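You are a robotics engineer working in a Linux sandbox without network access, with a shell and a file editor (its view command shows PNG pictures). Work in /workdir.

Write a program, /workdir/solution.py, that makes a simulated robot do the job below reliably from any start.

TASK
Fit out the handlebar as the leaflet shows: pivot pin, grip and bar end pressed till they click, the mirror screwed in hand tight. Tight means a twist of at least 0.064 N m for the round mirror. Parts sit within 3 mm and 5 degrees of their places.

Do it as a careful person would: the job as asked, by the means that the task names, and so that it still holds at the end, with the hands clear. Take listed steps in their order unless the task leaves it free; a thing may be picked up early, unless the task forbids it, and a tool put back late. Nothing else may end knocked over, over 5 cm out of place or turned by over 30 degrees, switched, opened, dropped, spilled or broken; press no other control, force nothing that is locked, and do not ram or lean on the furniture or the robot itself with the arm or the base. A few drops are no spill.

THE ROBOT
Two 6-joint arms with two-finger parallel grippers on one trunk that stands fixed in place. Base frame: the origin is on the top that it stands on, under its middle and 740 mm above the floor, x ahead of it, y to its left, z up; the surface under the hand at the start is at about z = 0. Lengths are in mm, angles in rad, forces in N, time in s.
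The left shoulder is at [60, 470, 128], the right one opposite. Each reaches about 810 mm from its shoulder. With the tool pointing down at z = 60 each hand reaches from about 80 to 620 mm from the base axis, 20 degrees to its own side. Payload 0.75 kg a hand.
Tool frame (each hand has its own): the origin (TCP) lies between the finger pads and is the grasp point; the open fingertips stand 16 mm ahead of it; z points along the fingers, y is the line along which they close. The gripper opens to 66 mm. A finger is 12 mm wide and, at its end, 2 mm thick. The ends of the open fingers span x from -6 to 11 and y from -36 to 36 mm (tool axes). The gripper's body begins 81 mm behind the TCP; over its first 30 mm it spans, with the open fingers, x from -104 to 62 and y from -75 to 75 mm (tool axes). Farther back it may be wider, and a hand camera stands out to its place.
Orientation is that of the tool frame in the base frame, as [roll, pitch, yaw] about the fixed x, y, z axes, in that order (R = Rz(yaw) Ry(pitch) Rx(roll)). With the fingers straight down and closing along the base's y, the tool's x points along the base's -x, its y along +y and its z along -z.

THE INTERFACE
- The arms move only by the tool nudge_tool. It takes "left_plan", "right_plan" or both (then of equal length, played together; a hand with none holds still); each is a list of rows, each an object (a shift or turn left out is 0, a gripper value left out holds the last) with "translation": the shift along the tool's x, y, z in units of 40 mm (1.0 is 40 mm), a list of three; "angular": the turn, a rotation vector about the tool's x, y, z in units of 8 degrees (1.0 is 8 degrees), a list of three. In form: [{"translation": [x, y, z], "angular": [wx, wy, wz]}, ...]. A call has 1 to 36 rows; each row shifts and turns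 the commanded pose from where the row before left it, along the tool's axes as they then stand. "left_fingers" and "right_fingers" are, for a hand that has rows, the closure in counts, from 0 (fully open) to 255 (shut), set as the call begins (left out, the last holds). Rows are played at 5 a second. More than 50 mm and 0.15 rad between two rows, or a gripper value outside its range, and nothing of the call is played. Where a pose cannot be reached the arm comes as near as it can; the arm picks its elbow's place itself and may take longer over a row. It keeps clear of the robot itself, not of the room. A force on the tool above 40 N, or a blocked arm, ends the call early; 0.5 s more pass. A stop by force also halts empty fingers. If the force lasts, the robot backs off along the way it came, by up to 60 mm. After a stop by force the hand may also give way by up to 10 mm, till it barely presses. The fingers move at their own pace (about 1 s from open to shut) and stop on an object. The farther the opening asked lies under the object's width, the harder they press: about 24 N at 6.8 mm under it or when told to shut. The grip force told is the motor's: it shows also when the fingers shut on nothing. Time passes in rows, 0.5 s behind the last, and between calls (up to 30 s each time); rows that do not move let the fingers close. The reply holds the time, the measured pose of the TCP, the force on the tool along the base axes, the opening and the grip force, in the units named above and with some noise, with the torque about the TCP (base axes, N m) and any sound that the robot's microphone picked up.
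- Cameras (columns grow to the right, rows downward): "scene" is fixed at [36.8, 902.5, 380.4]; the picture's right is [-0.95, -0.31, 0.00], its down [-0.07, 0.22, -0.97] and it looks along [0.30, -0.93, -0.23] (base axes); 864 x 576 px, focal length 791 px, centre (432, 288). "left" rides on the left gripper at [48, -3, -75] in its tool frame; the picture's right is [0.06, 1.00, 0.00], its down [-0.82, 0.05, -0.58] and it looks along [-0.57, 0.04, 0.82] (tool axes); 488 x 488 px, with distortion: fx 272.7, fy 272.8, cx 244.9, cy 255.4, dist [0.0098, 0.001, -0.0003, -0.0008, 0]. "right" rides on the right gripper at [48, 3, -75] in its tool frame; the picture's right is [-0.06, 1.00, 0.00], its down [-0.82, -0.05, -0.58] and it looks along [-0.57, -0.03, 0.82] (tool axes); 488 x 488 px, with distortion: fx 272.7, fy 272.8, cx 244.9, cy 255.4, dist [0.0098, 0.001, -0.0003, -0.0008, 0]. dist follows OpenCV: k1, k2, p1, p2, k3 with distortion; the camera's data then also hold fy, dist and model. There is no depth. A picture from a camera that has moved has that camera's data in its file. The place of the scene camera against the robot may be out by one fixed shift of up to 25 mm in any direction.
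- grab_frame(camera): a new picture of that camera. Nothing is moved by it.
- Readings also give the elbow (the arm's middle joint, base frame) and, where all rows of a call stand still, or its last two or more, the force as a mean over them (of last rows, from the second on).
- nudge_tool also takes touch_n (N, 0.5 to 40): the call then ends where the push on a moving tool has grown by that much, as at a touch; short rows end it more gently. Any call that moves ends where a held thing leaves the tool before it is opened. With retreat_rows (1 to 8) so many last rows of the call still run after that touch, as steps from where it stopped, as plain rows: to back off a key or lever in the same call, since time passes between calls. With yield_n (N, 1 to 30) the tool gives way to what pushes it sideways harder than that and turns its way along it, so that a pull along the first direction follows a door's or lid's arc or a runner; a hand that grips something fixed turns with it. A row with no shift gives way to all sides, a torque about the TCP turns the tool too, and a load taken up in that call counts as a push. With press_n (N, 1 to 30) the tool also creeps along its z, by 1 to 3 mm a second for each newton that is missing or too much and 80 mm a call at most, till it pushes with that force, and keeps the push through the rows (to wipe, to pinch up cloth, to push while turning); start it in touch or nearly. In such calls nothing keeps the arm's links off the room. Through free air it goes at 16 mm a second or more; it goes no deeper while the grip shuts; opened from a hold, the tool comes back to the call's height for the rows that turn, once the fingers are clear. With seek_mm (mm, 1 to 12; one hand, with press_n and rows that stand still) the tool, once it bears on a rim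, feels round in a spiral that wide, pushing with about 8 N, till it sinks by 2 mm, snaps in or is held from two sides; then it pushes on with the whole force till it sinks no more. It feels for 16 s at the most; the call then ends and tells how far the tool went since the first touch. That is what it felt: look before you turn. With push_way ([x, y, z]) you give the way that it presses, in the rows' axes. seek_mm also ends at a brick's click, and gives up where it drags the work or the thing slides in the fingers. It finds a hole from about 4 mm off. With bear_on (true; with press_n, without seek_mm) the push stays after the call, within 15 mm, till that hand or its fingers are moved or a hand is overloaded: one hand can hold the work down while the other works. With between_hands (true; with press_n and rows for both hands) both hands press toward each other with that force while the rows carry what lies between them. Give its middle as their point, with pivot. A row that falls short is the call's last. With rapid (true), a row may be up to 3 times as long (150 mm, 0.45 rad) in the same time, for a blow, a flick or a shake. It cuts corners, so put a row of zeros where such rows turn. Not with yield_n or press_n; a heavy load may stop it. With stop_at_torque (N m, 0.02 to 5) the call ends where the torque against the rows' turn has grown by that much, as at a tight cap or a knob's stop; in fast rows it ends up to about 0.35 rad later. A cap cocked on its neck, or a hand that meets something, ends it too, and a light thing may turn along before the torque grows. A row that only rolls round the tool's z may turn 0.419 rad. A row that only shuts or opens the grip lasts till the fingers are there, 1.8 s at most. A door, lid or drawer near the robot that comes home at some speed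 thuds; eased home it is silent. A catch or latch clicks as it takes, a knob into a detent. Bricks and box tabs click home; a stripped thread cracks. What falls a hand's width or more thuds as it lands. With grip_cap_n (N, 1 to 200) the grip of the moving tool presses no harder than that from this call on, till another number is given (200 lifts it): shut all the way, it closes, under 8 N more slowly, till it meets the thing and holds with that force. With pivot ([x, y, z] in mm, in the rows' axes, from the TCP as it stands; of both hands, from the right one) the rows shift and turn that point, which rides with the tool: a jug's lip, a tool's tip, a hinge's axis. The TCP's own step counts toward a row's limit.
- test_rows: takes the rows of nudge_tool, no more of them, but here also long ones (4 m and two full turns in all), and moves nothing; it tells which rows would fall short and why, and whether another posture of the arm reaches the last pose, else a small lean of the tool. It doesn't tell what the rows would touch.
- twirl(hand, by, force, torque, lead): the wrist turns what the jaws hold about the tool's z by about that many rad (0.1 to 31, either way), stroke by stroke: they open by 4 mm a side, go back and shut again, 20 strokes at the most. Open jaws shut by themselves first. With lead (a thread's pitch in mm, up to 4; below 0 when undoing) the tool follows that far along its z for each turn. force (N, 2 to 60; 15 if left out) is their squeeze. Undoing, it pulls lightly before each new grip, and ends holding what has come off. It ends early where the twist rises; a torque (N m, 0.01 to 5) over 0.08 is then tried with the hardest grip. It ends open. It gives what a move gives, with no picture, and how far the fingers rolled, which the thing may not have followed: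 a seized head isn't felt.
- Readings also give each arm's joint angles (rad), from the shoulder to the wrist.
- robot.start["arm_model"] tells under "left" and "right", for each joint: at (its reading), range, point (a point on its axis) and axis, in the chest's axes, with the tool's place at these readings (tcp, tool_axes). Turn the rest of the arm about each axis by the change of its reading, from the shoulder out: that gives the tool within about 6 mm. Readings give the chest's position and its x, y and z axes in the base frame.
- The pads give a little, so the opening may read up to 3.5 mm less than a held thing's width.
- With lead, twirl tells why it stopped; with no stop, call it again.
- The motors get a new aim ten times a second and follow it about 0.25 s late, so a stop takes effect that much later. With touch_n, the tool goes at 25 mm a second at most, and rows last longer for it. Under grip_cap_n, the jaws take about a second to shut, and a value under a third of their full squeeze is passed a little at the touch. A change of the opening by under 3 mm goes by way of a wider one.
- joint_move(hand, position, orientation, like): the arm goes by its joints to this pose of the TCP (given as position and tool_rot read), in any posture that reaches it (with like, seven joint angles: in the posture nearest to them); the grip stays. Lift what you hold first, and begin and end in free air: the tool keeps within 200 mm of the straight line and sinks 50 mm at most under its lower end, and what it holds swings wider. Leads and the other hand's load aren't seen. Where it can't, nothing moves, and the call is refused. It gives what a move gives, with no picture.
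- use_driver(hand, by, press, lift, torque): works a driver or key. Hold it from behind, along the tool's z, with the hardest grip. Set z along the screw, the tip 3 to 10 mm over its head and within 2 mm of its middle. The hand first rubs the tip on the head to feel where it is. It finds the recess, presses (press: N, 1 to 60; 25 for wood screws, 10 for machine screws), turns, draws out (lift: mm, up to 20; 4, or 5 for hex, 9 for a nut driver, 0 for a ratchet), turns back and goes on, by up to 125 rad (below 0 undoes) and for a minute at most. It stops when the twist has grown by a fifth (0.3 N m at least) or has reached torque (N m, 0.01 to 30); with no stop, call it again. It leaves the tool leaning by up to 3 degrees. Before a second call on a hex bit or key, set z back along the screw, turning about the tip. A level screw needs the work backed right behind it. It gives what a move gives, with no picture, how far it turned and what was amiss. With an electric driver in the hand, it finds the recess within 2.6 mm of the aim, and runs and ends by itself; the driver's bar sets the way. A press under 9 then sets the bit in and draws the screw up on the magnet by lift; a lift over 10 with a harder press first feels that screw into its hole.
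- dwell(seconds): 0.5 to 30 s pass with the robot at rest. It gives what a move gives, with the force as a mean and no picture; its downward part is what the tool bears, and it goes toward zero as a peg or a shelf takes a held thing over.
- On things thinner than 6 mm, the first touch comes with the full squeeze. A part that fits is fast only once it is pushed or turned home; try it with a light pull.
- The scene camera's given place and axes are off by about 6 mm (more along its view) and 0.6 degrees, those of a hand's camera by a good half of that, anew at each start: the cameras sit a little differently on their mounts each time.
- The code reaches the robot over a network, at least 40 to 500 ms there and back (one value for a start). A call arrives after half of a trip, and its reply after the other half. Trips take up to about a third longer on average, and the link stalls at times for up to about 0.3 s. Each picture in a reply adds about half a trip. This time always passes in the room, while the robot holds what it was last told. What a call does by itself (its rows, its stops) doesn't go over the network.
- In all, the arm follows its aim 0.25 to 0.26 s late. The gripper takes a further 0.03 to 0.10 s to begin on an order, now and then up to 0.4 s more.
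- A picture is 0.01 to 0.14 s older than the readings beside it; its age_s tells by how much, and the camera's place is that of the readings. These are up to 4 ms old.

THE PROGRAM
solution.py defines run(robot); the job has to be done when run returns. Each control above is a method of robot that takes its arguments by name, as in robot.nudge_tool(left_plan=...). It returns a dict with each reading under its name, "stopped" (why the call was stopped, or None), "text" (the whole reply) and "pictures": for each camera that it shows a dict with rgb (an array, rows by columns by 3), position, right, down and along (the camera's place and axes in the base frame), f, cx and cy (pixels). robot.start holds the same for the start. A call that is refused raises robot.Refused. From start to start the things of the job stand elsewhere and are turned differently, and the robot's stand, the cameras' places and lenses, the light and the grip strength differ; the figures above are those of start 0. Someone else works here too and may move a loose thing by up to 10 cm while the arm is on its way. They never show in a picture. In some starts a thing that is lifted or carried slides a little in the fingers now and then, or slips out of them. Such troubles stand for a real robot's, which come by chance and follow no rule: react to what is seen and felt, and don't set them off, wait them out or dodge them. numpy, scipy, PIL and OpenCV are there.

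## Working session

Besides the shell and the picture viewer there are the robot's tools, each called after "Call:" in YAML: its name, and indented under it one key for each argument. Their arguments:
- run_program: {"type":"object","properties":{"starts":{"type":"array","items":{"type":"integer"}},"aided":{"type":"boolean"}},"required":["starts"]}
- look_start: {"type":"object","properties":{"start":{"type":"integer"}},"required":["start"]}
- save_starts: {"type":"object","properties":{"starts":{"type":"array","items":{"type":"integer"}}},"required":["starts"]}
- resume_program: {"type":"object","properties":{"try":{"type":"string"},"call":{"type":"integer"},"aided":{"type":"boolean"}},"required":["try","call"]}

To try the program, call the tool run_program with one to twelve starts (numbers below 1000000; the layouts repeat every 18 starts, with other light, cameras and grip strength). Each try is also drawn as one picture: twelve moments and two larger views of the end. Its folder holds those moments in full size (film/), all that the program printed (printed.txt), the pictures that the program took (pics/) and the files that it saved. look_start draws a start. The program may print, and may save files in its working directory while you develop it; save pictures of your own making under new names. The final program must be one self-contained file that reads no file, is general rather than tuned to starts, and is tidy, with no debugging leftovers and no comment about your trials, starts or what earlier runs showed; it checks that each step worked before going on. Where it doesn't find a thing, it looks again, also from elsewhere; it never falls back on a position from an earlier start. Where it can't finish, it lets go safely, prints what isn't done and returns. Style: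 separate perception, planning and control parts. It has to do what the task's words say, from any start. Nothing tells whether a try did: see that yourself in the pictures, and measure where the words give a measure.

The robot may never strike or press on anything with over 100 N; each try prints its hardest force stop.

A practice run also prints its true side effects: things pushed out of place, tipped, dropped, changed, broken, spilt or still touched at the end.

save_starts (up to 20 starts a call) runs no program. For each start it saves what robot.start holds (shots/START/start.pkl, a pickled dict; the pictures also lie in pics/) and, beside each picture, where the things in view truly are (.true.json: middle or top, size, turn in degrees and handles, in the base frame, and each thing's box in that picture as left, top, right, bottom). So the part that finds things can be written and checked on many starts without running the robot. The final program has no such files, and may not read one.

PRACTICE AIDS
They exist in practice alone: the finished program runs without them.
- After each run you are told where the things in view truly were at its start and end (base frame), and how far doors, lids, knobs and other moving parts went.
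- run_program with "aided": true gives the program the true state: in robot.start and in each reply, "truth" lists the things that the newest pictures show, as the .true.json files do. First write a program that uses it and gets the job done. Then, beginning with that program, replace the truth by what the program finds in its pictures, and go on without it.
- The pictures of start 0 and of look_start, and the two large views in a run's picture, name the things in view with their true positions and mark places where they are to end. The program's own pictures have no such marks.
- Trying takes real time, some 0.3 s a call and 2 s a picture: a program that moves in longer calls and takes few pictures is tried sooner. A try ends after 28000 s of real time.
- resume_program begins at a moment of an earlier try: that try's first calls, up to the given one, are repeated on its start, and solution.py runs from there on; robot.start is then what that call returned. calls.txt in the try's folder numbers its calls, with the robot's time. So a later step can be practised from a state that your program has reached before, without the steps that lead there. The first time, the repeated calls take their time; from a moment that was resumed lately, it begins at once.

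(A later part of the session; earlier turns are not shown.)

```bash
cd /workdir; wc -l src/*.py; cat build.sh; cat /tmp/ed.py; cat src/i_fitting.py
```

```text
   199 src/a_geometry.py
   169 src/b_shapes.py
    80 src/b_tarm.py
   326 src/c_vision.py
   237 src/d_world.py
   223 src/e_detect.py
   471 src/f_plan.py
   193 src/g_control.py
   429 src/h_skills.py
   311 src/i_fitting.py
  2638 total
#!/bin/bash
# ./build.sh            -> final solution.py from src/
# ./build.sh dev/x.py   -> src + dev hooks + that experiment
cd /workdir
cat src/*.py > solution.py
if [ -n "$1" ]; then cat dev/hooks.py "$@" >> solution.py; fi
python -c "import ast;ast.parse(open('solution.py').read())" && wc -l solution.py
def sub(path, old, new, count=1):
    s=open(path).read()
    assert s.count(old)>=1, (path, old[:60])
    if count==1: assert s.count(old)==1, (path, old[:60], s.count(old))
    open(path,'w').write(s.replace(old,new))
def between(path, first, last, new):
    """replaces from the start of `first` up to (not including) `last` (None: the end)"""
    s=open(path).read(); assert s.count(first)==1,(path,first,s.count(first)); i=s.index(first); j=len(s) if last is None else s.index(last,i)
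    open(path,'w').write(s[:i]+new+s[j:])
A,B,T,C,D,E,F,G,H,I=('/workdir/src/'+n+'.py' for n in 'a_geometry b_shapes b_tarm c_vision d_world e_detect f_plan g_control h_skills i_fitting'.split())
# ======================================================================================
# Skills: fitting the parts
# ======================================================================================

CLICKING = (PIN, GRIP, PLUG)
PRESS_LIMITS = {LEVER: 4, PIN: 24, RING: 8, TUBE: 10, GRIP: 24, PLUG: 28}       # N
SLACK = {kind: EX * (kind is LEVER) for kind in PARTS}      # the way in which a mouth is wider than its part
WRIST_SWING = 2.75
SCREW_GRIP, TIGHT_TWIST = 16.0, 0.2     # N and N m


def across(kind, angle):
    """A direction square to a part's axis, in the axes of its seat; the lever's slot is tight only in height."""
    return rotation(kind.axis * angle) @ np.roll(kind.axis, 1) * ((0.3, 1, 1) if kind is LEVER else 1)


def cant(kind, distance):
    """How a part is turned on its way in: the lever meets its slot with one corner first."""
    tip = np.array(MOUTHS[kind][1])
    return shift(*tip) @ spin(EZ, (kind is LEVER) * np.clip(distance - 8, 0, 8) * DEG) @ shift(*-tip)


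class Fitting(Handling):
    """Bringing a held part to its seat."""
    tight = False       # whether the mirror has been felt to be tight

    def tool_at(self, side, kind, distance, aside=(0, 0, 0)):
        target = self.seat(kind) @ shift(*kind.axis * distance + aside) @ cant(kind, distance)
        return tool_for(kind, target, self.world[kind].local, self.hands[side].pose)

    def push(self, kind, force):
        return -force * self.seat(kind)[:3, :3] @ kind.axis

    def advance(self, side, kind, distance, force=0.0, aside=(0, 0, 0), pace=4.0):
        """Moves a held part along its axis, pushing with a force; gives how far from its seat it got."""
        self.hands[side].line(self.tool_at(side, kind, distance, aside), pace, force=self.push(kind, force))
        return self.offset(kind)[0]

    def watch(self, side, kind, slip=0.3):
        """Refits a held part, allowing for more and more slip; True if it is seen."""
        views = self.look(OTHER[side], side)[0]
        if kind is MIRROR:
            del views[side]     # its own hand's camera has only the head in view, edge on
        self.check_grip(side, kind)
        return self.world.track(views, kind, [self.slip(kind, size) for size in (slip, 4, 12)]) > 0

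    def post_observer(self, side, kind, eyes):
        """Puts the free hand's camera at a new place from which it sees a part go in, clear of the working hand."""
        hand, (mouth, tip) = self.hands[side], MOUTHS[kind]
        around = np.vstack([np.eye(3), -np.eye(3), 3 * kind.axis]) * 14
        points = place(self.seat(kind), tip + kind.axis * (mouth + 12) + around)
        tools = [self.tool_at(side, kind, distance) for distance in np.linspace(0, mouth, int(mouth / 50) + 2)]
        tools.append(tools[0] @ shift(z=-HOVER))
        stroke = [solid for tool in tools for solid in arm_solids(side, tool, hand.arm.width + 14)]
        if kind is MIRROR:
            stroke += [(SWEPT_HAND, tools[0]), (SWEPT_HAND, tools[-1])]
        if not self.go_to_see(OTHER[side], kind, points, (130, 160, 200, 250), 25, [self.eye(side), *eyes], stroke):
            self.park(OTHER[side])
        eyes.append(self.eye(OTHER[side]))

    def present(self, side, kind, eyes):
        """Brings a held part before its seat, where the cameras of both hands see it."""
        hand = self.hands[side]
        for _ in range(3):
            in_hand, plan = self.world[kind].local, self.mating_as_held(side, kind)
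            if plan is None:
                raise Setback(f"the {kind.name} has turned in the fingers")
            goal = plan[0] @ shift(*kind.axis * self.way_in(kind)[2]) @ inverse(in_hand)
            self.travel(side, goal @ spin(EZ, (kind is MIRROR) * (-WRIST_SWING - hand.joints_for(goal)[5])))
            self.post_observer(side, kind, eyes)
            if self.watch(side, kind, 1.5) and distance_between(in_hand, self.world[kind].local) < 25:
                return
        raise Setback(f"the {kind.name} is not seen at rest in the hand")

    def line_up(self, side, kind, aside):
        """Sets the part's leading end a little before the mouth, that far off the axis."""
        hand, (mouth, tip) = self.hands[side], MOUTHS[kind]
        for _ in range(3):
            distance, miss = self.offset(kind)
            far = distance > mouth + 12 or np.linalg.norm(miss - aside) > 4.5
            goal = self.tool_at(side, kind, mouth + (9 if far else 3), aside)
            if far or distance_between(hand.pose, goal) > 4:
                hand.line(goal, pace=6)
            if not far:
                hand.settle(goal, self.seat(kind) @ shift(*tip + kind.axis * mouth), 0.55 + kind.axis + SLACK[kind])
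            self.watch(side, kind)
            if not far and np.linalg.norm((self.offset(kind)[1] - aside) / (1 + SLACK[kind])) < 0.9:
                return

    def wiggle(self, side, kind, aside):
        """Feels round for the mouth under a light push."""
        hand, distance = self.hands[side], self.offset(kind)[0] - 1
        spiral = [aside + across(kind, angle) * (1 + angle / 5) for angle in np.linspace(0, 5 * np.pi, 30)]
        path = [self.tool_at(side, kind, distance, spot) for spot in (*spiral, aside)]
        self.rig.play({hand: hand.aims_along(path, self.push(kind, 2.5))})

    def enter(self, side, kind):
        """Gets the part's leading end in, by tries round the spot where the mouth is seen from ever new sides."""
        mouth, eyes = MOUTHS[kind][0], []
        self.present(side, kind, eyes)
        for attempt in range(5):
            if attempt or kind is MIRROR:
                self.post_observer(side, kind, eyes)
                self.watch(side, kind)
            aside = 2.5 * SLACK[kind] + across(kind, attempt * 2 * np.pi / 3) * 1.4 * (attempt > 1)
            self.line_up(side, kind, aside)
            if self.advance(side, kind, mouth - 5, 1.5, aside) > mouth - 3.5:
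                self.wiggle(side, kind, aside)
                self.advance(side, kind, mouth - 6, 2.5, aside)
            self.watch(side, kind, 1)
            if self.entered(kind):
                return
            self.advance(side, kind, mouth + 7, aside=aside)
            self.watch(side, kind, 1)
        raise Setback(f"the {kind.name} does not go in")

    def drive(self, side, kind):
        """Pushes an entered part home, harder wherever it sticks, till it clicks or stops."""
        end, force = self.way_in(kind)[0] if kind is RING else 0, 2.0
        distance = self.offset(kind)[0]
        while force <= PRESS_LIMITS[kind] and distance > -6:
            stride = 3 if force > 4 else 16 if distance > 45 else 7
            goal = max(distance - stride, end - 0.5)
            before, distance = distance, self.advance(side, kind, goal, force, pace=stride / 2)
            if force > 15:
                self.world.loosen(STUB, flat_spread(0.7, 0.3))
            if self.rig.clicked if kind in CLICKING else distance < end + 0.8:
                return
            if before - distance < 1:
                force += 2 if kind is LEVER else 4
            elif distance > 6:
                force = max(force - 2, 2)

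    def tap_ring(self, side):
        """Pushes the ring the last of its way with the fingers narrowed to either side of the bar."""
        hand, seat, width = self.hands[side], self.seat(RING), 27
        back = inverse(seat)
        fingers = place(back @ hand.pose, hand_balls(width)[:, :3])
        lead = fingers[np.linalg.norm(fingers[:, 1:], axis=1) < 18.5, 0].min() - 2.5
        start = hand.pose
        before, home = (seat @ shift(x - lead) @ back @ start for x in (self.offset(RING)[0] + 7, -0.5))
        hand.line(before, pace=6)
        hand.grip(width)
        hand.line(home, pace=3, force=self.push(RING, 2.5))
        hand.line(seat @ shift(6) @ back @ home, pace=6)
        hand.grip(50)
        self.world.put(RING, seat @ shift(1), spread([2.5, 1, 1], 2), self.world[STUB])

    def turn_mirror(self, side, angle, force=0.0):
        """Turns the held mirror clockwise about the boss, a little at a time; True once it is tight."""
        hand, seat = self.hands[side], self.seat(MIRROR)
        start, width = self.tool_at(side, MIRROR, self.offset(MIRROR)[0]), hand.arm.width
        marks = np.linspace(0, angle, int(abs(angle) / (0.3 if self.offset(MIRROR)[0] < 1.3 else 0.8)) + 2)
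        for first, last in zip(marks, marks[1:]):
            hand.follow([seat @ spin(EZ, -turn) @ inverse(seat) @ start for turn in np.linspace(first, last, 5)],
                        pace=28, force=self.push(MIRROR, force))
            if abs(hand.arm.torque[2]) > TIGHT_TWIST or hand.arm.width > width + 2:
                return True
        return False

    def regrip_mirror(self, side):
        """Lets the mirror stand, turns the wrist back over it and takes it again."""
        hand, body = self.hands[side], self.world[MIRROR]
        self.let_go(side, MIRROR, self.world[STUB])
        over = shift(z=HOVER)
        hold = min(holds(MIRROR), key=lambda hold: abs(hand.joints_for(body.pose @ hold.tool)[5] + 1.3))
        above = over @ hand.pose
        hand.follow([*straight_path(hand.pose, above),
                     *joint_path(side, solve_joints(side, np.array([above, over @ body.pose @ hold.tool])))], pace=28)
        self.stand_mirror()
        if not (self.sees(MIRROR, OTHER[side], side) and self.entered(MIRROR)):
            raise Setback("the mirror does not stand in the boss")
        hand.line(body.pose @ hold.tool)
        hand.grip(0, SCREW_GRIP)
        if abs(hand.arm.width - hold.width) > 3.5:
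            raise Setback("the fingers missed the mirror")
        self.world.put(MIRROR, body.pose, spread(1, 1), hand.arm)

    def stand_mirror(self):
        """Takes the mirror to be upright in the boss, as deep and turned as far as it was last known."""
        seat = self.seat(MIRROR)
        turn = spin(EZ, yaw_of(inverse(seat) @ self.world[MIRROR].pose))
        self.world.put(MIRROR, seat @ shift(z=self.offset(MIRROR)[0]) @ turn, spread([0.5, 0.5, 1.2], [1, 1, 5]),
                       self.world[STUB])

    def screw_in(self, side):
        hand = self.hands[side]
        for stroke in range(16):
            if self.turn_mirror(side, WRIST_SWING - hand.arm.joints[5], 0 if stroke else 3):
                self.tight = self.offset(MIRROR)[0] < 3
                if self.tight:
                    return
                self.turn_mirror(side, -min(0.6, hand.arm.joints[5] + WRIST_SWING))
            self.regrip_mirror(side)
        raise Setback("the mirror does not get tight")


# ======================================================================================
# The job
# ======================================================================================

TRIES = 8


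class Job(Fitting):
    def find_loose_parts(self):
        for kind in (LEVER, PIN):
            if not self.world[kind].known:
                self.world[kind].lead = self.world[LEVER_BOARD].position
                self.find(kind)

    def fitted(self, kind):
        distance, aside = self.offset(kind)
        if kind in (*CLICKING, MIRROR):
            return self.entered(kind) and distance < 4.5 and (self.tight if kind is MIRROR else self.rig.clicked)
        return abs(distance) < 2.2 and np.linalg.norm(aside) < 2.5 and self.slant(kind) < 5 * DEG

    def fit(self, kind):
        if not self.holder(kind):
            self.locate(kind)
            if self.fitted(kind):
                return
        side = self.fetch(kind)
        if not self.entered(kind):
            self.rig.clicked = self.tight = False
            self.enter(side, kind)
        if kind is MIRROR:
            self.screw_in(side)
        else:
            self.drive(side, kind)
            self.watch(side, kind, 1)
            if not self.entered(kind):
                raise Setback(f"the {kind.name} has gone astray")
        self.let_go(side, kind, self.world[STUB])
        if kind is RING:
            self.tap_ring(side)
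        self.draw_back(side)
        self.world.loosen(kind, spread(2 * kind.axis, 0))
        if not (self.sees(kind, OTHER[side], side) and self.fitted(kind)):
            raise Setback(f"the {kind.name} is not home")

    def near_seat(self, kind):
        distance, aside = self.offset(kind)
        return -6 < distance < self.way_in(kind)[2] and np.linalg.norm(aside) < 10

    def steady_hand(self, side):
        """Brings a hand out of touch, and notes what it has lost."""
        hand = self.hands[side]
        for kind in self.held(side):
            if self.lost(side, kind) and self.entered(kind):
                self.world.put(kind, self.world[kind].pose, spread(3, 3), self.world[STUB])
            elif self.lost(side, kind):
                self.world.forget(kind)
            elif self.near_seat(kind) and not self.entered(kind):
                self.advance(side, kind, self.way_in(kind)[2])
            else:
                hand.relax()
        if not self.held(side) and hand.arm.width < OPEN - 3:
            hand.grip(hand.arm.width + 10)
            self.draw_back(side, 25)

    def recover(self):
        """Brings the hands and the belief back into a state from which a step can start again."""
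        self.rig.call("dwell", seconds=1.5)
        for side in SHOULDERS:
            self.steady_hand(side)
        stub, free = self.world[STUB], [side for side in SHOULDERS if not self.held(side)]
        if stub.known:
            before = stub.pose
            self.world.loosen(STUB, flat_spread(1.5, 0.7))
            if not self.look(*SHOULDERS)[1] and not self.check_stub(free[0]):
                self.find(STUB)
            if distance_between(before, stub.pose) > 30 and len(free) == 2:
                self.arrange_stub()

    def attempt(self, name, step):
        for tried in range(TRIES):
            try:
                if tried:
                    self.recover()
                step()
                return True
            except Setback as setback:
                print(f"{name}: {setback}")
        return False

    def clear_hands(self):
        for side in SHOULDERS:
            for kind in self.held(side):
                if self.entered(kind):
                    self.let_go(side, kind, self.world[STUB])
                    self.draw_back(side)
                elif not self.lay_down(side, kind):
                    raise Setback(f"no room to lay the {kind.name} down")
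        for side in SHOULDERS:
            self.park(side)

    def carry_out(self):
        steps = [("find the stub and the boards", self.survey), ("find the loose parts", self.find_loose_parts),
                 ("turn the stub to the arms", self.arrange_stub)]
        steps += [(f"fit the {kind.name}", functools.partial(self.fit, kind)) for kind in PARTS]
        steps += [("check the lever", functools.partial(self.fit, LEVER))]
        while steps and self.attempt(*steps[0]):
            steps.pop(0)
        if not self.attempt("clear the hands", self.clear_hands):
            steps.append(("clear the hands", None))
        print("Not done: " + "; ".join(name for name, _ in steps) if steps else "The handlebar is fitted out.")


def run(robot):
    Job(robot).carry_out()
```

```bash
cd /workdir; cat src/h_skills.py
```

```text
# ======================================================================================
# Skills: moving about, looking, taking and letting go
# ======================================================================================

FIXTURES = (GRIP_BOARD, LEVER_BOARD, STUB, LEAFLET)
WORKERS = {LEVER: "left", PIN: "left", RING: "right", TUBE: "right", GRIP: "right", PLUG: "right", MIRROR: "left"}
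UNEXPLORED = [box((100, 700), (-520, 520), (0, 190), "mat"), box((560, 700), (-340, 300), (0, 270), "mat")]
SURVEY = ((310, 290, 285, -0.6, 20), (265, 185, 260, -1.1, 10))     # x, y, z, yaw and tilt of the left hand
SEARCH_SPOTS = np.array([(x, y, 10.0) for x in (140, 320, 500) for y in range(-475, 476, 190)])
CLOSE_RANGES, WIDE_RANGES = (170, 200, 240), (370, 330, 420)


def overhead(side, x, y, z, yaw, tilt_deg):
    """A tool pose high over the bench, given for the left hand and mirrored for the right."""
    sign = np.sign(SHOULDERS[side][1])
    return flat_pose(x, y * sign, yaw * sign, z) @ spin(EY, tilt_deg * DEG) @ DOWNWARD


def parking(side):
    return overhead(side, 300, 380, 280, -0.4, 0)


def side_for(kind, point):
    """The arm that looks for a thing at a point: the one that is to fit it, unless the other is much nearer."""
    bias = {"left": 200, "right": -200}.get(WORKERS.get(kind), 0)
    return "left" if point[1] + bias > 0 else "right"


class Moving:
    """Collision-free moves of the hands."""

    def __init__(self, robot):
        self.rig = Rig(robot)
        self.world, self.hands = self.rig.world, self.rig.hands

    def held(self, side):
        return [kind for kind in PARTS if self.world[kind].parent is self.world.arms[side]]

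    def holder(self, kind):
        return next((side for side in SHOULDERS if kind in self.held(side)), None)

    def obstacles(self, side):
        unexplored = [(UNEXPLORED, np.eye(4))] * (not all(self.world[kind].known for kind in FIXTURES))
        return self.world.solids(self.held(side)) + self.world.arms[OTHER[side]].solids() + unexplored

    def way_to(self, side, goal):
        hand = self.hands[side]
        balls = hand_balls(round(hand.arm.width))
        for kind in self.held(side):
            balls = with_part(balls, kind, self.world[kind].local)
        return plan_path(side, hand.pose, goal, balls, self.obstacles(side))

    def reach(self, side, goal, make_way=True):
        """Moves a hand through free air; the other, if empty, makes way if it has to. False if there is no way."""
        path, other = self.way_to(side, goal), OTHER[side]
        if not path and make_way and not self.held(other) and self.reach(other, parking(other), make_way=False):
            path = self.way_to(side, goal)
        if path:
            self.hands[side].travel(path)
        return bool(path)

    def travel(self, side, goal, make_way=True):
        if not self.reach(side, goal, make_way):
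            raise Setback(f"no free way for the {side} hand")

    def park(self, side):
        """Takes an empty hand out of the way."""
        if not self.held(side) and distance_between(self.hands[side].pose, parking(side)) > 30:
            self.travel(side, parking(side))


class Looking(Moving):
    """Finding things and keeping track of them."""

    def look(self, *sides):
        """Takes pictures and refits the fixtures to them; gives the views, and whether the stub was in one."""
        views = self.rig.pictures(*sides)
        seen = {kind for kind in (STUB, LEVER_BOARD, GRIP_BOARD) for side, view in views.items()
                if self.world[kind].known and self.world.observe(view, side, kind).taken}
        return views, STUB in seen

    def sees(self, kind, *sides):
        return refind(self.world, self.look(*sides)[0], kind)

    def eye(self, side, tool=None):
        arm = self.world.arms[side]
        return place(arm.pose if tool is None else tool, arm.mount[:3, 3])

    def go_to_see(self, side, kind, points, ranges, height, unlike=(), reserved=()):
        """Takes a hand's camera to where it sees points of a thing; False if there is no such place."""
        unlike = list(unlike)
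        for _ in range(3):
            covers = [*self.world.solids((kind, STAND)), *self.world.arms[OTHER[side]].solids(), *reserved]
            solids = [*self.obstacles(side), *reserved]
            goal = plan_vantage(self.world.arms[side], np.array(points), ranges, solids, covers, height, unlike)
            if goal is None or self.reach(side, goal):
                return goal is not None
            unlike.append(self.eye(side, goal))
        return False

    def go_to_study(self, side, kind, where, height, unlike):
        points = place(where, part_points(kind))
        ranges = CLOSE_RANGES if kind in PARTS else WIDE_RANGES
        return self.go_to_see(side, kind, points[::len(points) // 24 + 1], ranges, height, unlike)

    def overview(self, side, spot, height=70, unlike=()):
        """Looks at the bench round a spot and checks the fixtures; gives the views and what was seen."""
        if spot[1] * np.sign(SHOULDERS[side][1]) < 250:
            self.park(OTHER[side])
        points = spot + 90 * np.array([0 * EZ, EX, EY, -EX, -EY])
        if not self.go_to_see(side, STUB, points, WIDE_RANGES, height, unlike):
            return {}, []
        views = self.rig.pictures(side)
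        return views, [kind for kind in FIXTURES if recognise(self.world, views, kind)]

    def survey(self):
        """Finds the fixtures, and has both cameras see the stub so that both arms agree on it."""
        witnesses = set()
        for spot in SURVEY:
            for side in SHOULDERS:
                self.travel(side, overhead(side, *spot))
            views = self.rig.pictures(*SHOULDERS)
            witnesses |= {kind: recognise(self.world, views, kind) for kind in FIXTURES}[STUB]
        for kind in FIXTURES:
            if not self.world[kind].known:
                self.find(kind)
        for side in sorted(set(SHOULDERS) - witnesses):
            if not self.check_stub(side):
                raise Setback("the stub is not seen")

    def check_stub(self, side):
        """Sees the stub anew with one camera, also where it has been moved; False if it is not seen."""
        eyes = []
        while len(eyes) < 3 and STUB not in self.overview(side, self.world[STUB].position, unlike=eyes)[1]:
            eyes.append(self.eye(side))
        return len(eyes) < 3

    def find(self, kind):
        """Searches the bench outward from where a thing was last, steeply and then more aslant."""
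        near = np.r_[np.clip(self.world[kind].position[:2], BENCH[0] + 100, BENCH[1] - 100), 10]
        spots = [near, *SEARCH_SPOTS[np.argsort(np.linalg.norm(SEARCH_SPOTS - near, axis=1))]]
        rounds = [(65, spots[:4]), (45, spots[:3]), (65, spots[4:]), (45, spots[3:])]
        decoys = []
        for height, spot in [(height, spot) for height, some in rounds for spot in some]:
            side = side_for(None, spot)
            views, seen = self.overview(side, spot, height)
            if kind in seen:
                return
            for sighting in sightings(self.world, views[side], side, kind)[:3] if views else ():
                point = sighting.spot[:3, 3]
                merits = [merit + 0.05 for decoy, merit in decoys if np.linalg.norm(point - decoy) < 25]
                if sighting.merit > max(merits, default=WEAK_MERIT):
                    if self.confirm(kind, sighting):
                        return
                    decoys.append((point, sighting.merit))
        raise Setback(f"the {kind.name} was not found")

    def confirm(self, kind, sighting):
        """Looks at a sighting from two sides, and adopts the thing if it is there."""
        side, eyes = side_for(None, sighting.pose[:3, 3]), []
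        for height in (65, 45):
            if self.go_to_study(side, kind, sighting.pose, height, eyes):
                best = best_sighting(self.world, self.look(side)[0], kind, FAIR_MERIT if kind in PARTS else SURE_MERIT)
                if best:
                    adopt(self.world, kind, best)
                    return True
                eyes.append(self.eye(side))
        return False

    def study(self, kind):
        """Takes a close look, or two, at where a part is believed to be; True if it is there."""
        body, eyes = self.world[kind], []
        while body.known and len(eyes) < 2:
            side = side_for(kind, body.position)
            self.world.loosen(kind, spread(1.5, 1))
            if self.go_to_study(side, kind, body.pose, 55, eyes) and self.sees(kind, side):
                return True
            eyes.append(self.eye(side))
        return False

    def locate(self, kind):
        """Makes sure where a part lies: by a close look where it is believed to be, else by a search."""
        if not self.study(kind):
            self.find(kind)
            self.study(kind)


# How far from its seat each part first meets the stub, and where on the part that happens.
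MOUTHS = {LEVER: (20.9, (-8.9, -9, 0)), PIN: (22.1, (0, 0, -16.5)), RING: (126.3, (-2.5, 0, 0)),
          TUBE: (121.3, (-59.5, 0, 0)), GRIP: (114.0, (-59, 0, 0)), PLUG: (29.7, (-28, 0, 0)),
          MIRROR: (10.0, (0, 0, 0))}
STAGING = 22.0


class Handling(Looking):
    """Taking parts, passing them on and letting them go, and sliding the stub."""

    def __init__(self, robot):
        super().__init__(robot)
        self.tried = {kind: [] for kind in PARTS}       # the tool poses at which each part has been gripped

    def seat(self, kind):
        return self.world[STUB].pose @ kind.seat

    def offset(self, kind):
        """How far a part is from its seat along its axis, and how far its leading end is off that axis."""
        tip = np.array(MOUTHS[kind][1])
        miss = place(inverse(self.seat(kind)) @ self.world[kind].pose, tip) - tip
        return miss @ kind.axis, miss - (miss @ kind.axis) * kind.axis

    def slant(self, kind):
        """The angle between a part and its seat."""
        turn = inverse(self.seat(kind)) @ self.world[kind].pose
        if kind is LEVER:
            return np.linalg.norm(rotation_vector(turn))
        return np.arccos(np.clip(kind.axis @ turn[:3, :3] @ kind.axis, -1, 1))

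    def entered(self, kind):
        distance, aside = self.offset(kind)
        return -6 < distance < MOUTHS[kind][0] - 3.5 and np.linalg.norm(aside) < 6 and self.slant(kind) < 20 * DEG

    def way_in(self, kind):
        """The distances from the seat at which the hand has to be clear."""
        mouth = MOUTHS[kind][0]
        return {RING: 8.0, PIN: 0.0}.get(kind, 1.5), mouth, mouth + STAGING

    def mating(self, side, kind, in_hand, width, least):
        return plan_mating(side, kind, self.seat(kind), in_hand, self.way_in(kind), width + 8,
                           self.world.solids([kind]), least)

    def mating_as_held(self, side, kind):
        return self.mating(side, kind, self.world[kind].local, self.hands[side].arm.width, -2.5)

    def fitting_holds(self, side, kind):
        """The holds in which an arm can bring a part to its seat, with the cost of that."""
        plans = [(hold, self.mating(side, kind, inverse(hold.tool), hold.width, 0.5)) for hold in holds(kind)]
        return [replace(hold, cost=hold.cost + plan[1]) for hold, plan in plans if plan]

    def pick_plan(self, side, kind, options):
        giver = self.world.arms[OTHER[side]].solids() if self.holder(kind) else []
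        return plan_pick(side, kind, self.world[kind].pose, options, self.world.solids([kind]) + giver,
                         self.tried[kind])

    def hover(self, side, kind, options):
        """Puts the open hand before a part, and gives the hold for it."""
        body = self.world[kind]
        for _ in range(3):
            hold = self.pick_plan(side, kind, options)
            if hold is None:
                raise Setback(f"no way to take the {kind.name}")
            planned = body.pose @ hold.tool
            self.travel(side, planned @ shift(z=-HOVER))
            if not self.sees(kind, side):
                raise Setback(f"the {kind.name} is not where it was")
            if distance_between(body.pose @ hold.tool, planned) < 8:
                return hold
        raise Setback(f"the {kind.name} does not stay put")

    def take(self, side, kind, options):
        hand, hold = self.hands[side], self.hover(side, kind, options)
        goal = self.world[kind].pose @ hold.tool
        other = [(shape, shift(z=FAR) @ where) for shape, where in self.world.arms[OTHER[side]].solids()]
        if clearances(side, shift(z=FAR) @ goal[None], hand_balls(OPEN), other)[0] < 15:
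            self.park(OTHER[side])
        self.tried[kind].append(goal)
        hand.grip(hold.opening)
        hand.line(goal @ shift(z=-14))
        hand.settle(goal @ shift(z=-14), within=1.2, tries=3)
        hand.line(goal, pace=6)
        hand.settle(goal, within=0.9, tries=3)
        hand.grip(0)
        if abs(hand.arm.width - hold.width + 1) > 3.5:
            self.world.loosen(kind, spread(4, 4))
            hand.grip(hold.opening)
            hand.line(goal @ shift(z=-HOVER))
            raise Setback(f"the fingers missed the {kind.name}")
        pads = shift(PAD_X, 0, 10)
        slip = step_between(goal @ pads, hand.pose @ pads) * (1, 0, 1, kind is LEVER, 1, 0)
        in_hand = inverse(hold.tool @ pads @ step_pose(slip) @ inverse(pads))
        self.world.put(kind, hand.pose @ in_hand, np.zeros((6, 6)), hand.arm)
        self.world.loosen(kind, self.slip(kind, 1.5) + spread(0.4, 0))

    def pick_up(self, kind):
        """Takes a part, in a hold in which it can be fitted if there is one."""
        worker = WORKERS[kind]
        for side, fitting in ((worker, True), (OTHER[worker], True), (OTHER[worker], False), (worker, False)):
            options = self.fitting_holds(side, kind) if fitting else passing_holds(kind)
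            if self.pick_plan(side, kind, options):
                self.take(side, kind, options)
                if not self.entered(kind):
                    self.hands[side].line(shift(z=LIFT) @ self.hands[side].pose, pace=8)
                return self.check_grip(side, kind)
        raise Setback(f"no way to take the {kind.name}")

    def pass_on(self, side, kind):
        """Lays a part down, or hands it to the other arm, so that it can be taken in a better way."""
        fitting = {taker: self.fitting_holds(taker, kind) for taker in SHOULDERS}
        for takers in (fitting, {OTHER[side]: passing_holds(kind)}):
            if self.hand_over(side, kind, takers[OTHER[side]]):
                return
            if self.lay_down(side, kind, takers):
                return self.locate(kind)
        raise Setback(f"the {kind.name} cannot be fitted as it is held")

    def fetch(self, kind):
        """Gets a part that has been located into a hand that can fit it; gives that hand's side."""
        for _ in range(6):
            side = self.holder(kind)
            if side is None:
                self.pick_up(kind)
            elif self.entered(kind) or self.mating_as_held(side, kind):
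                return side
            else:
                self.pass_on(side, kind)
        raise Setback(f"the {kind.name} is not got into a fit hold")

    def hand_over(self, side, kind, options):
        """Passes a part to the other hand in the air; False if that can take it in none of these holds."""
        hand, solids = self.hands[side], self.world.solids([kind])
        goal, options = plan_offer(side, kind, self.world[kind].local, hand.arm.width, solids, options)
        if goal is None:
            return False
        self.park(OTHER[side])
        self.travel(side, goal)
        self.check_grip(side, kind)
        self.world.loosen(kind, self.slip(kind, 2))
        self.take(OTHER[side], kind, options)
        hand.grip(hand.arm.width + 14)
        self.draw_back(side)
        return True

    def lay_down(self, side, kind, takers=None):
        """Lays a part on the mat; False if there is no room, or none where one of the takers gets at it."""
        hand = self.hands[side]
        goal = plan_lay_down(side, kind, self.world[kind].local, hand.arm.width, self.world.solids([kind]), takers)
        if goal is None:
            return False
        self.travel(side, shift(z=LIFT) @ goal)
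        hand.line(goal, pace=6)
        self.let_go(side, kind)
        self.draw_back(side)
        self.world.loosen(kind, spread(4, 4))
        return True

    def lost(self, side, kind):
        return self.hands[side].arm.width < 0.5 * min(hold.width for hold in passing_holds(kind))

    def check_grip(self, side, kind):
        if self.lost(side, kind):
            raise Setback(f"the {kind.name} has slipped out")

    def slip(self, kind, size):
        """The covariance of a held part's sliding between the pads by about so many mm, and turning there."""
        doubt = spread([size, 0.12, size], np.array([1.5 if kind is LEVER else 0.9, 1.5, 0.6]) * size)
        return carried(doubt, shift(-PAD_X, 0, -10) @ self.world[kind].local)

    def let_go(self, side, kind, parent=None):
        """Opens the fingers a little, so that the part stays where it is."""
        hand = self.hands[side]
        hand.relax()
        self.world.put(kind, self.world[kind].pose, spread(1.5, 2), parent)
        hand.grip(OPEN if kind is MIRROR else hand.arm.width + 14)

    def draw_back(self, side, distance=HOVER):
        hand = self.hands[side]
        hand.line(hand.pose @ shift(z=-distance), pace=10)
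        hand.grip(OPEN)

    def stub_spot(self):
        where = self.world[STUB].pose
        return np.r_[where[:2, 3], yaw_of(where)]

    def arrange_stub(self):
        """Slides the stub to where both arms can work on it, in as few holds as will do."""
        for _ in range(6):
            mast = rolls(PIN, 24)[:, :2, 0] * 62
            fixed = [ground_points(kind, self.world[kind].pose) for kind in (LEVER_BOARD, GRIP_BOARD, LEAFLET)]
            loose = [ground_points(kind, self.world[kind].pose) for kind in PARTS
                     if self.world[kind].known and self.world[kind].parent is None]
            spots = plan_slide(self.stub_spot(), np.vstack([mast, *fixed]), np.vstack([mast, *loose]))
            if np.linalg.norm((spots[-1] - spots[0]) / WORKING_RANGE) < 0.7:
                return
            path = [flat_pose(*spot) for spot in spots]
            riders = [kind for kind in PARTS if self.world[kind].parent is self.world[STUB]]
            solids = self.world.solids([STUB, *riders])
            for count in range(len(path), 2, -2):
                chosen = plan_two_holds(path[:count], solids)
                if chosen:
                    self.slide_stub(path[:count], chosen)
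                    break
            else:
                raise Setback("no way to hold the stub")
        raise Setback("the stub does not get to its working spot")

    def slide_stub(self, path, chosen):
        stub = self.world[STUB]
        for index, (side, hold) in enumerate(chosen.items()):
            self.travel(side, stub.pose @ hold.tool @ shift(z=-HOVER), make_way=index == 0)
        if not self.look(*chosen)[1] or distance_between(stub.pose, path[0]) > 15:
            raise Setback("the stub is not where it was")
        for side, hold in chosen.items():
            self.hands[side].line(stub.pose @ hold.tool)
            self.hands[side].settle(stub.pose @ hold.tool, within=1.5, turn=1.5 * DEG, tries=2)
        path = np.array([stub.pose, *paced(path, 5)])
        places = [hold.tool[0, 3] for hold in chosen.values()]
        forces = np.array([sliding_forces(step, places) for step in map(step_between, path, path[1:])])
        try:
            for side in chosen:
                self.hands[side].grip(0)
            aims = {}
            for index, (side, hold) in enumerate(chosen.items()):
                hand = self.hands[side]
                aims[hand] = [hand.aims_along([where @ hold.tool], where[:3, :3] @ force)[0]
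                              for where, force in zip(path[1:], forces[:, index])]
            self.rig.play(aims)
        finally:
            post, bar = (self.hands[side].pose @ inverse(hold.tool) for side, hold in chosen.items())
            post, bar = place(post, (-121, 0, 84)), place(bar, (55, 0, BAR_Z))
            yaw = np.arctan2(*(bar - post)[1::-1])
            self.world.put(STUB, flat_pose(*post[:2], yaw) @ shift(121), flat_spread(6, 3))
            self.rig.play({hand: [hand.rest(hand.arm.joints)] for hand in self.hands.values()})
            for side in chosen:
                self.hands[side].grip(OPEN)
            for side in chosen:
                self.hands[side].line(self.hands[side].pose @ shift(z=-HOVER))
        if not self.look(*chosen)[1]:
            raise Setback("the stub is not where it was slid to")
```

```bash
cd /workdir; cat src/d_world.py; cat dev/full.py; sed -n 1,170p src/b_shapes.py | grep -n -i -E "lever|pin|slot|perch"
```

```text
# ======================================================================================
# Perception: one Kalman filter for the poses of all things and the errors of both arms
# ======================================================================================

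STANDING = (0.05, 0.02)     # height (mm) and tilt (degrees) of what stands flat on the table
GOOD_SUPPORT, CLEAR_SUPPORT = 0.5, 0.68
LEAST_SAMPLES = 14


def flat_spread(across, yaw_deg):
    return spread([across, across, STANDING[0]], [STANDING[1], STANDING[1], yaw_deg])


def reading_pose(reply, side):
    return pose(reply[side + "_position"], Rotation.from_euler("xyz", reply[side + "_tool_rot"]).as_matrix())


class Body:
    """A thing whose pose is estimated: in the base frame, on another body or in a hand."""

    def __init__(self, kind, cells):
        self.kind, self.cells = kind, cells
        self.parent = self.local = None
        self.lead = np.array([350.0, 0, 0])     # where to begin a search while the pose is not known

    @property
    def known(self):
        return self.local is not None

    @property
    def pose(self):
        return self.local if self.parent is None else self.parent.pose @ self.local

    @property
    def position(self):
        return self.pose[:3, 3] if self.known else self.lead

    def sensitivity(self, size):
        """How the pose, in its own axes, follows the filter's state."""
        rows = np.zeros((6, size)) if self.parent is None else carrier(self.local) @ self.parent.sensitivity(size)
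        rows[:, self.cells] += np.eye(6)
        return rows

    def correct(self, change):
        if self.known:
            self.local = self.local @ step_pose(change[self.cells])


class Arm:
    """An arm's readings, and a linear model of where its tool truly is.

    The last six terms are what the model leaves over near the posture of the latest picture.
    """
    TERMS = 36
    REMAINDER = np.diag([0.9, 0.9, 0.9, 0.004, 0.004, 0.004])
    REMAINDER_RANGE = 0.6

    def __init__(self, side, cells, start):
        self.side, self.cells, self.terms = side, cells, np.zeros(self.TERMS)
        self.anchor = np.zeros(6)
        self.take(start)
        picture = start["pictures"][side]
        axes = Rotation.from_matrix(np.c_[picture["right"], picture["down"], picture["along"]])
        self.mount = inverse(self.reading) @ pose(picture["position"], axes.as_matrix())
        self.mount_support = 0.0
        self.balance = colour_balance(picture)

    def take(self, reply):
        self.reading = reading_pose(reply, self.side)
        self.joints = solve_joints(self.side, self.reading)
        self.width = reply[self.side + "_gripper_width"]
        self.force = np.array(reply[self.side + "_wrist_force"])
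        self.torque = np.array(reply[self.side + "_torque"])
        self._model = self.model(self.reading)

    def nearness(self, joints):
        return np.exp(-np.linalg.norm(joints - self.anchor) / self.REMAINDER_RANGE)

    def model(self, reading):
        """Shift and turn of the tool (base axes) for each term: offsets, sag, gains, mounting."""
        joints, turn, position = solve_joints(self.side, reading), reading[:3, :3], reading[:3, 3]
        motion = jacobian(self.side, joints)
        weight = jacobian(self.side, joints, position - 110 * turn[:, 2])[2]
        travel = joints - (-np.sign(SHOULDERS[self.side][1]), 0.4, 1.2, 0, 1.4, 0)
        return np.hstack([motion * 0.03, motion * weight * 1e-4, motion * travel * 0.02,
                          carrier(pose(position - (300, 0, 100))) * (3, 3, 3, 0.02, 0.02, 0.02),
                          np.kron(np.eye(2), turn) * (1, 1, 1, 0.01, 0.01, 0.01),
                          self.REMAINDER * self.nearness(joints)])

    @property
    def pose(self):
        error = self._model @ self.terms
        return pose(self.reading[:3, 3] + error[:3], rotation(error[3:]) @ self.reading[:3, :3])

    def reading_for(self, tool):
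        """What the arm has to read for its tool to be truly at a pose."""
        reading = tool
        for _ in range(4):
            error = self.model(reading) @ self.terms
            reading = pose(tool[:3, 3] - error[:3], rotation(-error[3:]) @ tool[:3, :3])
        return reading

    def sensitivity(self, size):
        rows = np.zeros((6, size))
        rows[:, self.cells] = np.kron(np.eye(2), self.pose[:3, :3].T) @ self._model
        return rows

    def correct(self, change):
        self.terms = self.terms + change[self.cells]

    def move_anchor(self, covariance):
        """Lets the remainder fade by the way that the arm has come since the last picture."""
        kept = self.nearness(self.joints)
        cells = np.arange(self.cells.stop - 6, self.cells.stop)
        self.terms[-6:] *= kept
        covariance[cells] *= kept
        covariance[:, cells] *= kept
        covariance[cells, cells] += 1 - kept ** 2
        self.anchor = self.joints
        self._model = self.model(self.reading)

    def find_mount(self, picture):
        """Sets the camera's place on the hand by the outline of the open fingers."""
        view = View(picture, self.mount, balance=self.balance)
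        fit = fit_pose(gripper_shape(round(self.width)), view, np.eye(4), spread(3, 0.25))
        if fit.support > self.mount_support + 0.1:
            self.mount, self.mount_support = inverse(fit.pose) @ self.mount, fit.support

    def solids(self):
        return arm_solids(self.side, self.pose, self.width)


class World:
    """Everything that is believed about the room."""

    def __init__(self, start):
        self.arms = {side: Arm(side, slice(i * Arm.TERMS, (i + 1) * Arm.TERMS), start)
                     for i, side in enumerate(SHOULDERS)}
        first = 2 * Arm.TERMS
        kinds = (STUB, LEVER_BOARD, GRIP_BOARD, LEAFLET, STAND) + PARTS
        self.bodies = {kind: Body(kind, slice(first + 6 * i, first + 6 * i + 6)) for i, kind in enumerate(kinds)}
        self.covariance = np.eye(first + 6 * len(kinds))
        self.put(STAND, np.eye(4), flat_spread(1, 1))
        for side, arm in self.arms.items():
            arm.find_mount(start["pictures"][side])

    def __getitem__(self, kind):
        return self.bodies[kind]

    def put(self, kind, where, covariance, parent=None):
        """Starts a body's estimate anew at a pose in the base frame."""
        body = self[kind]
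        body.parent, body.local = parent, where if parent is None else inverse(parent.pose) @ where
        self.covariance[body.cells] = self.covariance[:, body.cells] = 0
        self.covariance[body.cells, body.cells] = covariance

    def forget(self, kind):
        body = self[kind]
        body.lead = body.position
        body.parent = body.local = None

    def loosen(self, kind, covariance):
        """Allows for a body having moved."""
        cells = self[kind].cells
        self.covariance[cells, cells] += covariance

    def snapshot(self):
        return (self.covariance.copy(), [arm.terms for arm in self.arms.values()],
                [body.local for body in self.bodies.values()])

    def restore(self, snapshot):
        self.covariance = snapshot[0].copy()
        for arm, terms in zip(self.arms.values(), snapshot[1]):
            arm.terms = terms
        for body, local in zip(self.bodies.values(), snapshot[2]):
            body.local = local

    def solids(self, without=()):
        return [(kind.shape, body.pose) for kind, body in self.bodies.items() if body.known and kind not in without]

    def view(self, side, picture):
        for arm in self.arms.values():
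            arm.move_anchor(self.covariance)
        arm = self.arms[side]
        return self.aim(View(picture, None, balance=arm.balance), side)

    def aim(self, view, side, kind=None, *without):
        """Gives a view the newest estimate of its camera and of all that may hide a thing."""
        arm = self.arms[side]
        things = [([piece for piece in shape if kind not in PARTS or piece not in SLABS], where)
                  for shape, where in self.solids((kind, *without, STAND))]
        view.camera, view.covers = arm.pose @ arm.mount, things + arm.solids()[:1] + self.arms[OTHER[side]].solids()
        return view

    def doubt(self, side, kind):
        """How a body's pose, as a camera sees it, follows the state, and its covariance."""
        arm, body, size = self.arms[side], self[kind], len(self.covariance)
        rows = body.sensitivity(size) - carrier(inverse(arm.pose) @ body.pose) @ arm.sensitivity(size)
        middle = shift(*np.mean([piece.centre for piece in kind.shape], axis=0))
        sight = place(inverse(body.pose @ middle), place(arm.pose, arm.mount[:3, 3]))
        blur = spread(0.0005 * np.linalg.norm(sight), 0.08)
        blur[:3, :3] += 0.002 ** 2 * np.outer(sight, sight)
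        return rows, rows @ self.covariance @ rows.T + carried(blur, inverse(middle))

    def observe(self, view, side, kind, start=None):
        """Fits a known body to a view; a fit that the picture bears out updates the filter."""
        rows, expected = self.doubt(side, kind)
        given = kind.shape, self.aim(view, side, kind), self[kind].pose, expected
        fit = best_fit(*given) if start is None else fit_pose(*given, start)
        support, count = (GOOD_SUPPORT, LEAST_SAMPLES) if kind in PARTS else (GOOD_SUPPORT + 0.17 * fit.searched, 40)
        fit.taken = fit.support >= support and fit.count >= count
        if fit.taken:
            gain = self.covariance @ rows.T @ np.linalg.inv(expected)
            change = gain @ step_between(self[kind].pose, fit.pose)
            self.covariance -= gain @ (expected - fit.covariance) @ gain.T
            self.covariance = (self.covariance + self.covariance.T) / 2
            for item in (*self.arms.values(), *self.bodies.values()):
                item.correct(change)
        return fit

    def track(self, views, kind, allowances):
        """Refits a part in several views, allowing for no more of a move than they ask for.

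        Gives the best support that it has in one of them, or 0 if it is not seen.
        """
        before, best = self.snapshot(), None
        for allowance in allowances:
            self.restore(before)
            self.loosen(kind, allowance)
            fits = [self.observe(view, side, kind) for side, view in views.items()]
            supports = [fit.support for fit in fits if fit.count >= LEAST_SAMPLES]
            if not best or sum(supports) > best[0] + 0.08:
                best = sum(supports), max(fit.support * fit.taken for fit in fits), self.snapshot()
            if min(supports, default=1) > CLEAR_SUPPORT:
                break
        self.restore(best[2])
        return best[1]
# full run with logging
import traceback
def _wrap(cls, name, after=None):
    f = getattr(cls, name)
    def g(self, *a, **k):
        short = [x.name if isinstance(x, Kind) else x for x in a if isinstance(x, (Kind, str, int, float))]
        log('>', name, *short); t = _time.process_time()
        r = f(self, *a, **k)
        if after: after(self, r, *a, **k)
        return r
    setattr(cls, name, g)
def _st(note): return lambda self, r, side, kind, *a, **k: state(self, side, kind, note + ' %s' % (np.round(a[:2], 1) if note == 'adv' else ''))
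for _n in ('survey', 'overview', 'check_stub', 'find', 'confirm', 'locate', 'study', 'park'): _wrap(Looking if _n != 'park' else Moving, _n)
for _n in ('hover', 'take', 'pick_up', 'pass_on', 'hand_over', 'let_go', 'lay_down', 'arrange_stub', 'slide_stub', 'draw_back'): _wrap(Handling, _n)
for _n in ('present', 'post_observer', 'line_up', 'enter', 'drive', 'tap_ring', 'regrip_mirror', 'screw_in'): _wrap(Fitting, _n)
_wrap(Job, 'recover')
_adv, _watch, _wig, _turn = Fitting.advance, Fitting.watch, Fitting.wiggle, Fitting.turn_mirror
def _my_adv(self, side, kind, distance, force=0.0, *a, **k):
    r = _adv(self, side, kind, distance, force, *a, **k); state(self, side, kind, 'adv to %.1f f %.0f' % (distance, force)); return r
def _my_watch(self, side, kind, *a): r = _watch(self, side, kind, *a); state(self, side, kind, 'watched %s' % r); return r
def _my_wig(self, side, kind, *a): say('wiggle', kind.name); _wig(self, side, kind, *a); state(self, side, kind, 'wiggled')
def _my_turn(self, side, *a, **k):
    r = _turn(self, side, *a, **k); state(self, side, MIRROR, 'turned %s %s tz %s' % (np.round(a, 2), r, self.hands[side].arm.torque)); return r
Fitting.advance, Fitting.watch, Fitting.wiggle, Fitting.turn_mirror = _my_adv, _my_watch, _my_wig, _my_turn
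_sight = sightings
def sightings(world, view, side, kind):
    r = _sight(world, view, side, kind); log('  sightings', getattr(view, 'tag', ''), kind.name, ['%.2f %s r%d' % (s.merit, s.spot[:2, 3].round(), RESTS[kind].index(s.rest) if s.rest in RESTS[kind] else 9) for s in r[:3]]); return r
_attempt = Job.attempt
def _my_attempt(self, name, step):
    if name in _DONE: return True
    ok = _attempt(self, name, step); _DONE.append(name) if ok else 0; self._done = list(_DONE)
    kind = next((k for k in PARTS if name.endswith(k.name)), None)
    say('STEP', name, ok, 'sim %d s cpu %d s' % (self.rig.reply['time_s'], _time.process_time()))
    if kind and _TRUTH: true_state(self, kind)
    checkpoint(self, '%d' % len(_DONE))
    if _STOP and name.endswith(_STOP): raise SystemExit
    return ok
Job.attempt = _my_attempt
_DONE = []; _STOP = None; _RESUME = None
_print = print
def print(*a, **k):
    _print(*a, **k)
    if not k and not str(a[0]).startswith('['): log('PRINT', *a)
def run(robot):
    robot = _Robot(robot)
    job = restore(robot, *_RESUME) if _RESUME else Job(robot)
    _DONE[:] = getattr(job, '_done', [])
    try: job.carry_out()
    except SystemExit: pass
    except Exception: say(traceback.format_exc()[-1500:])
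5:# lever's side. Each part is drawn the way round that it sits on the stub.
9:PIN_HOLE = np.array([-72.05, 36.1, 95.9])
31:        hole(2, PIN_HOLE[2], 1, 3.05, at=PIN_HOLE * (1, 1, 0)),
37:def lever_shape():
46:def pin_shape():
90:def lever_board_shape():
102:    """The sloping sheet, its large picture and its prop. The origin is mid lower edge, x points away."""
103:    slope = spin(EY, -np.arctan2(265, 134))
151:LEVER_BOARD = Kind("lever board", lever_board_shape())
155:LEVER = Kind("brake lever", lever_shape(), shift(*PIN_HOLE[:2], 85.55), EY)
156:PIN = Kind("pivot pin", pin_shape(), shift(*PIN_HOLE - 5.6 * EZ), EZ, True)
162:PARTS = (LEVER, PIN, RING, TUBE, GRIP, PLUG, MIRROR)
163:SLABS = [kind.shape[0] for kind in (STUB, LEVER_BOARD, GRIP_BOARD)]        # what a part may lie on
167:           MIRROR: (LEVER_BOARD, shift(0, 85.3, 12))}
```

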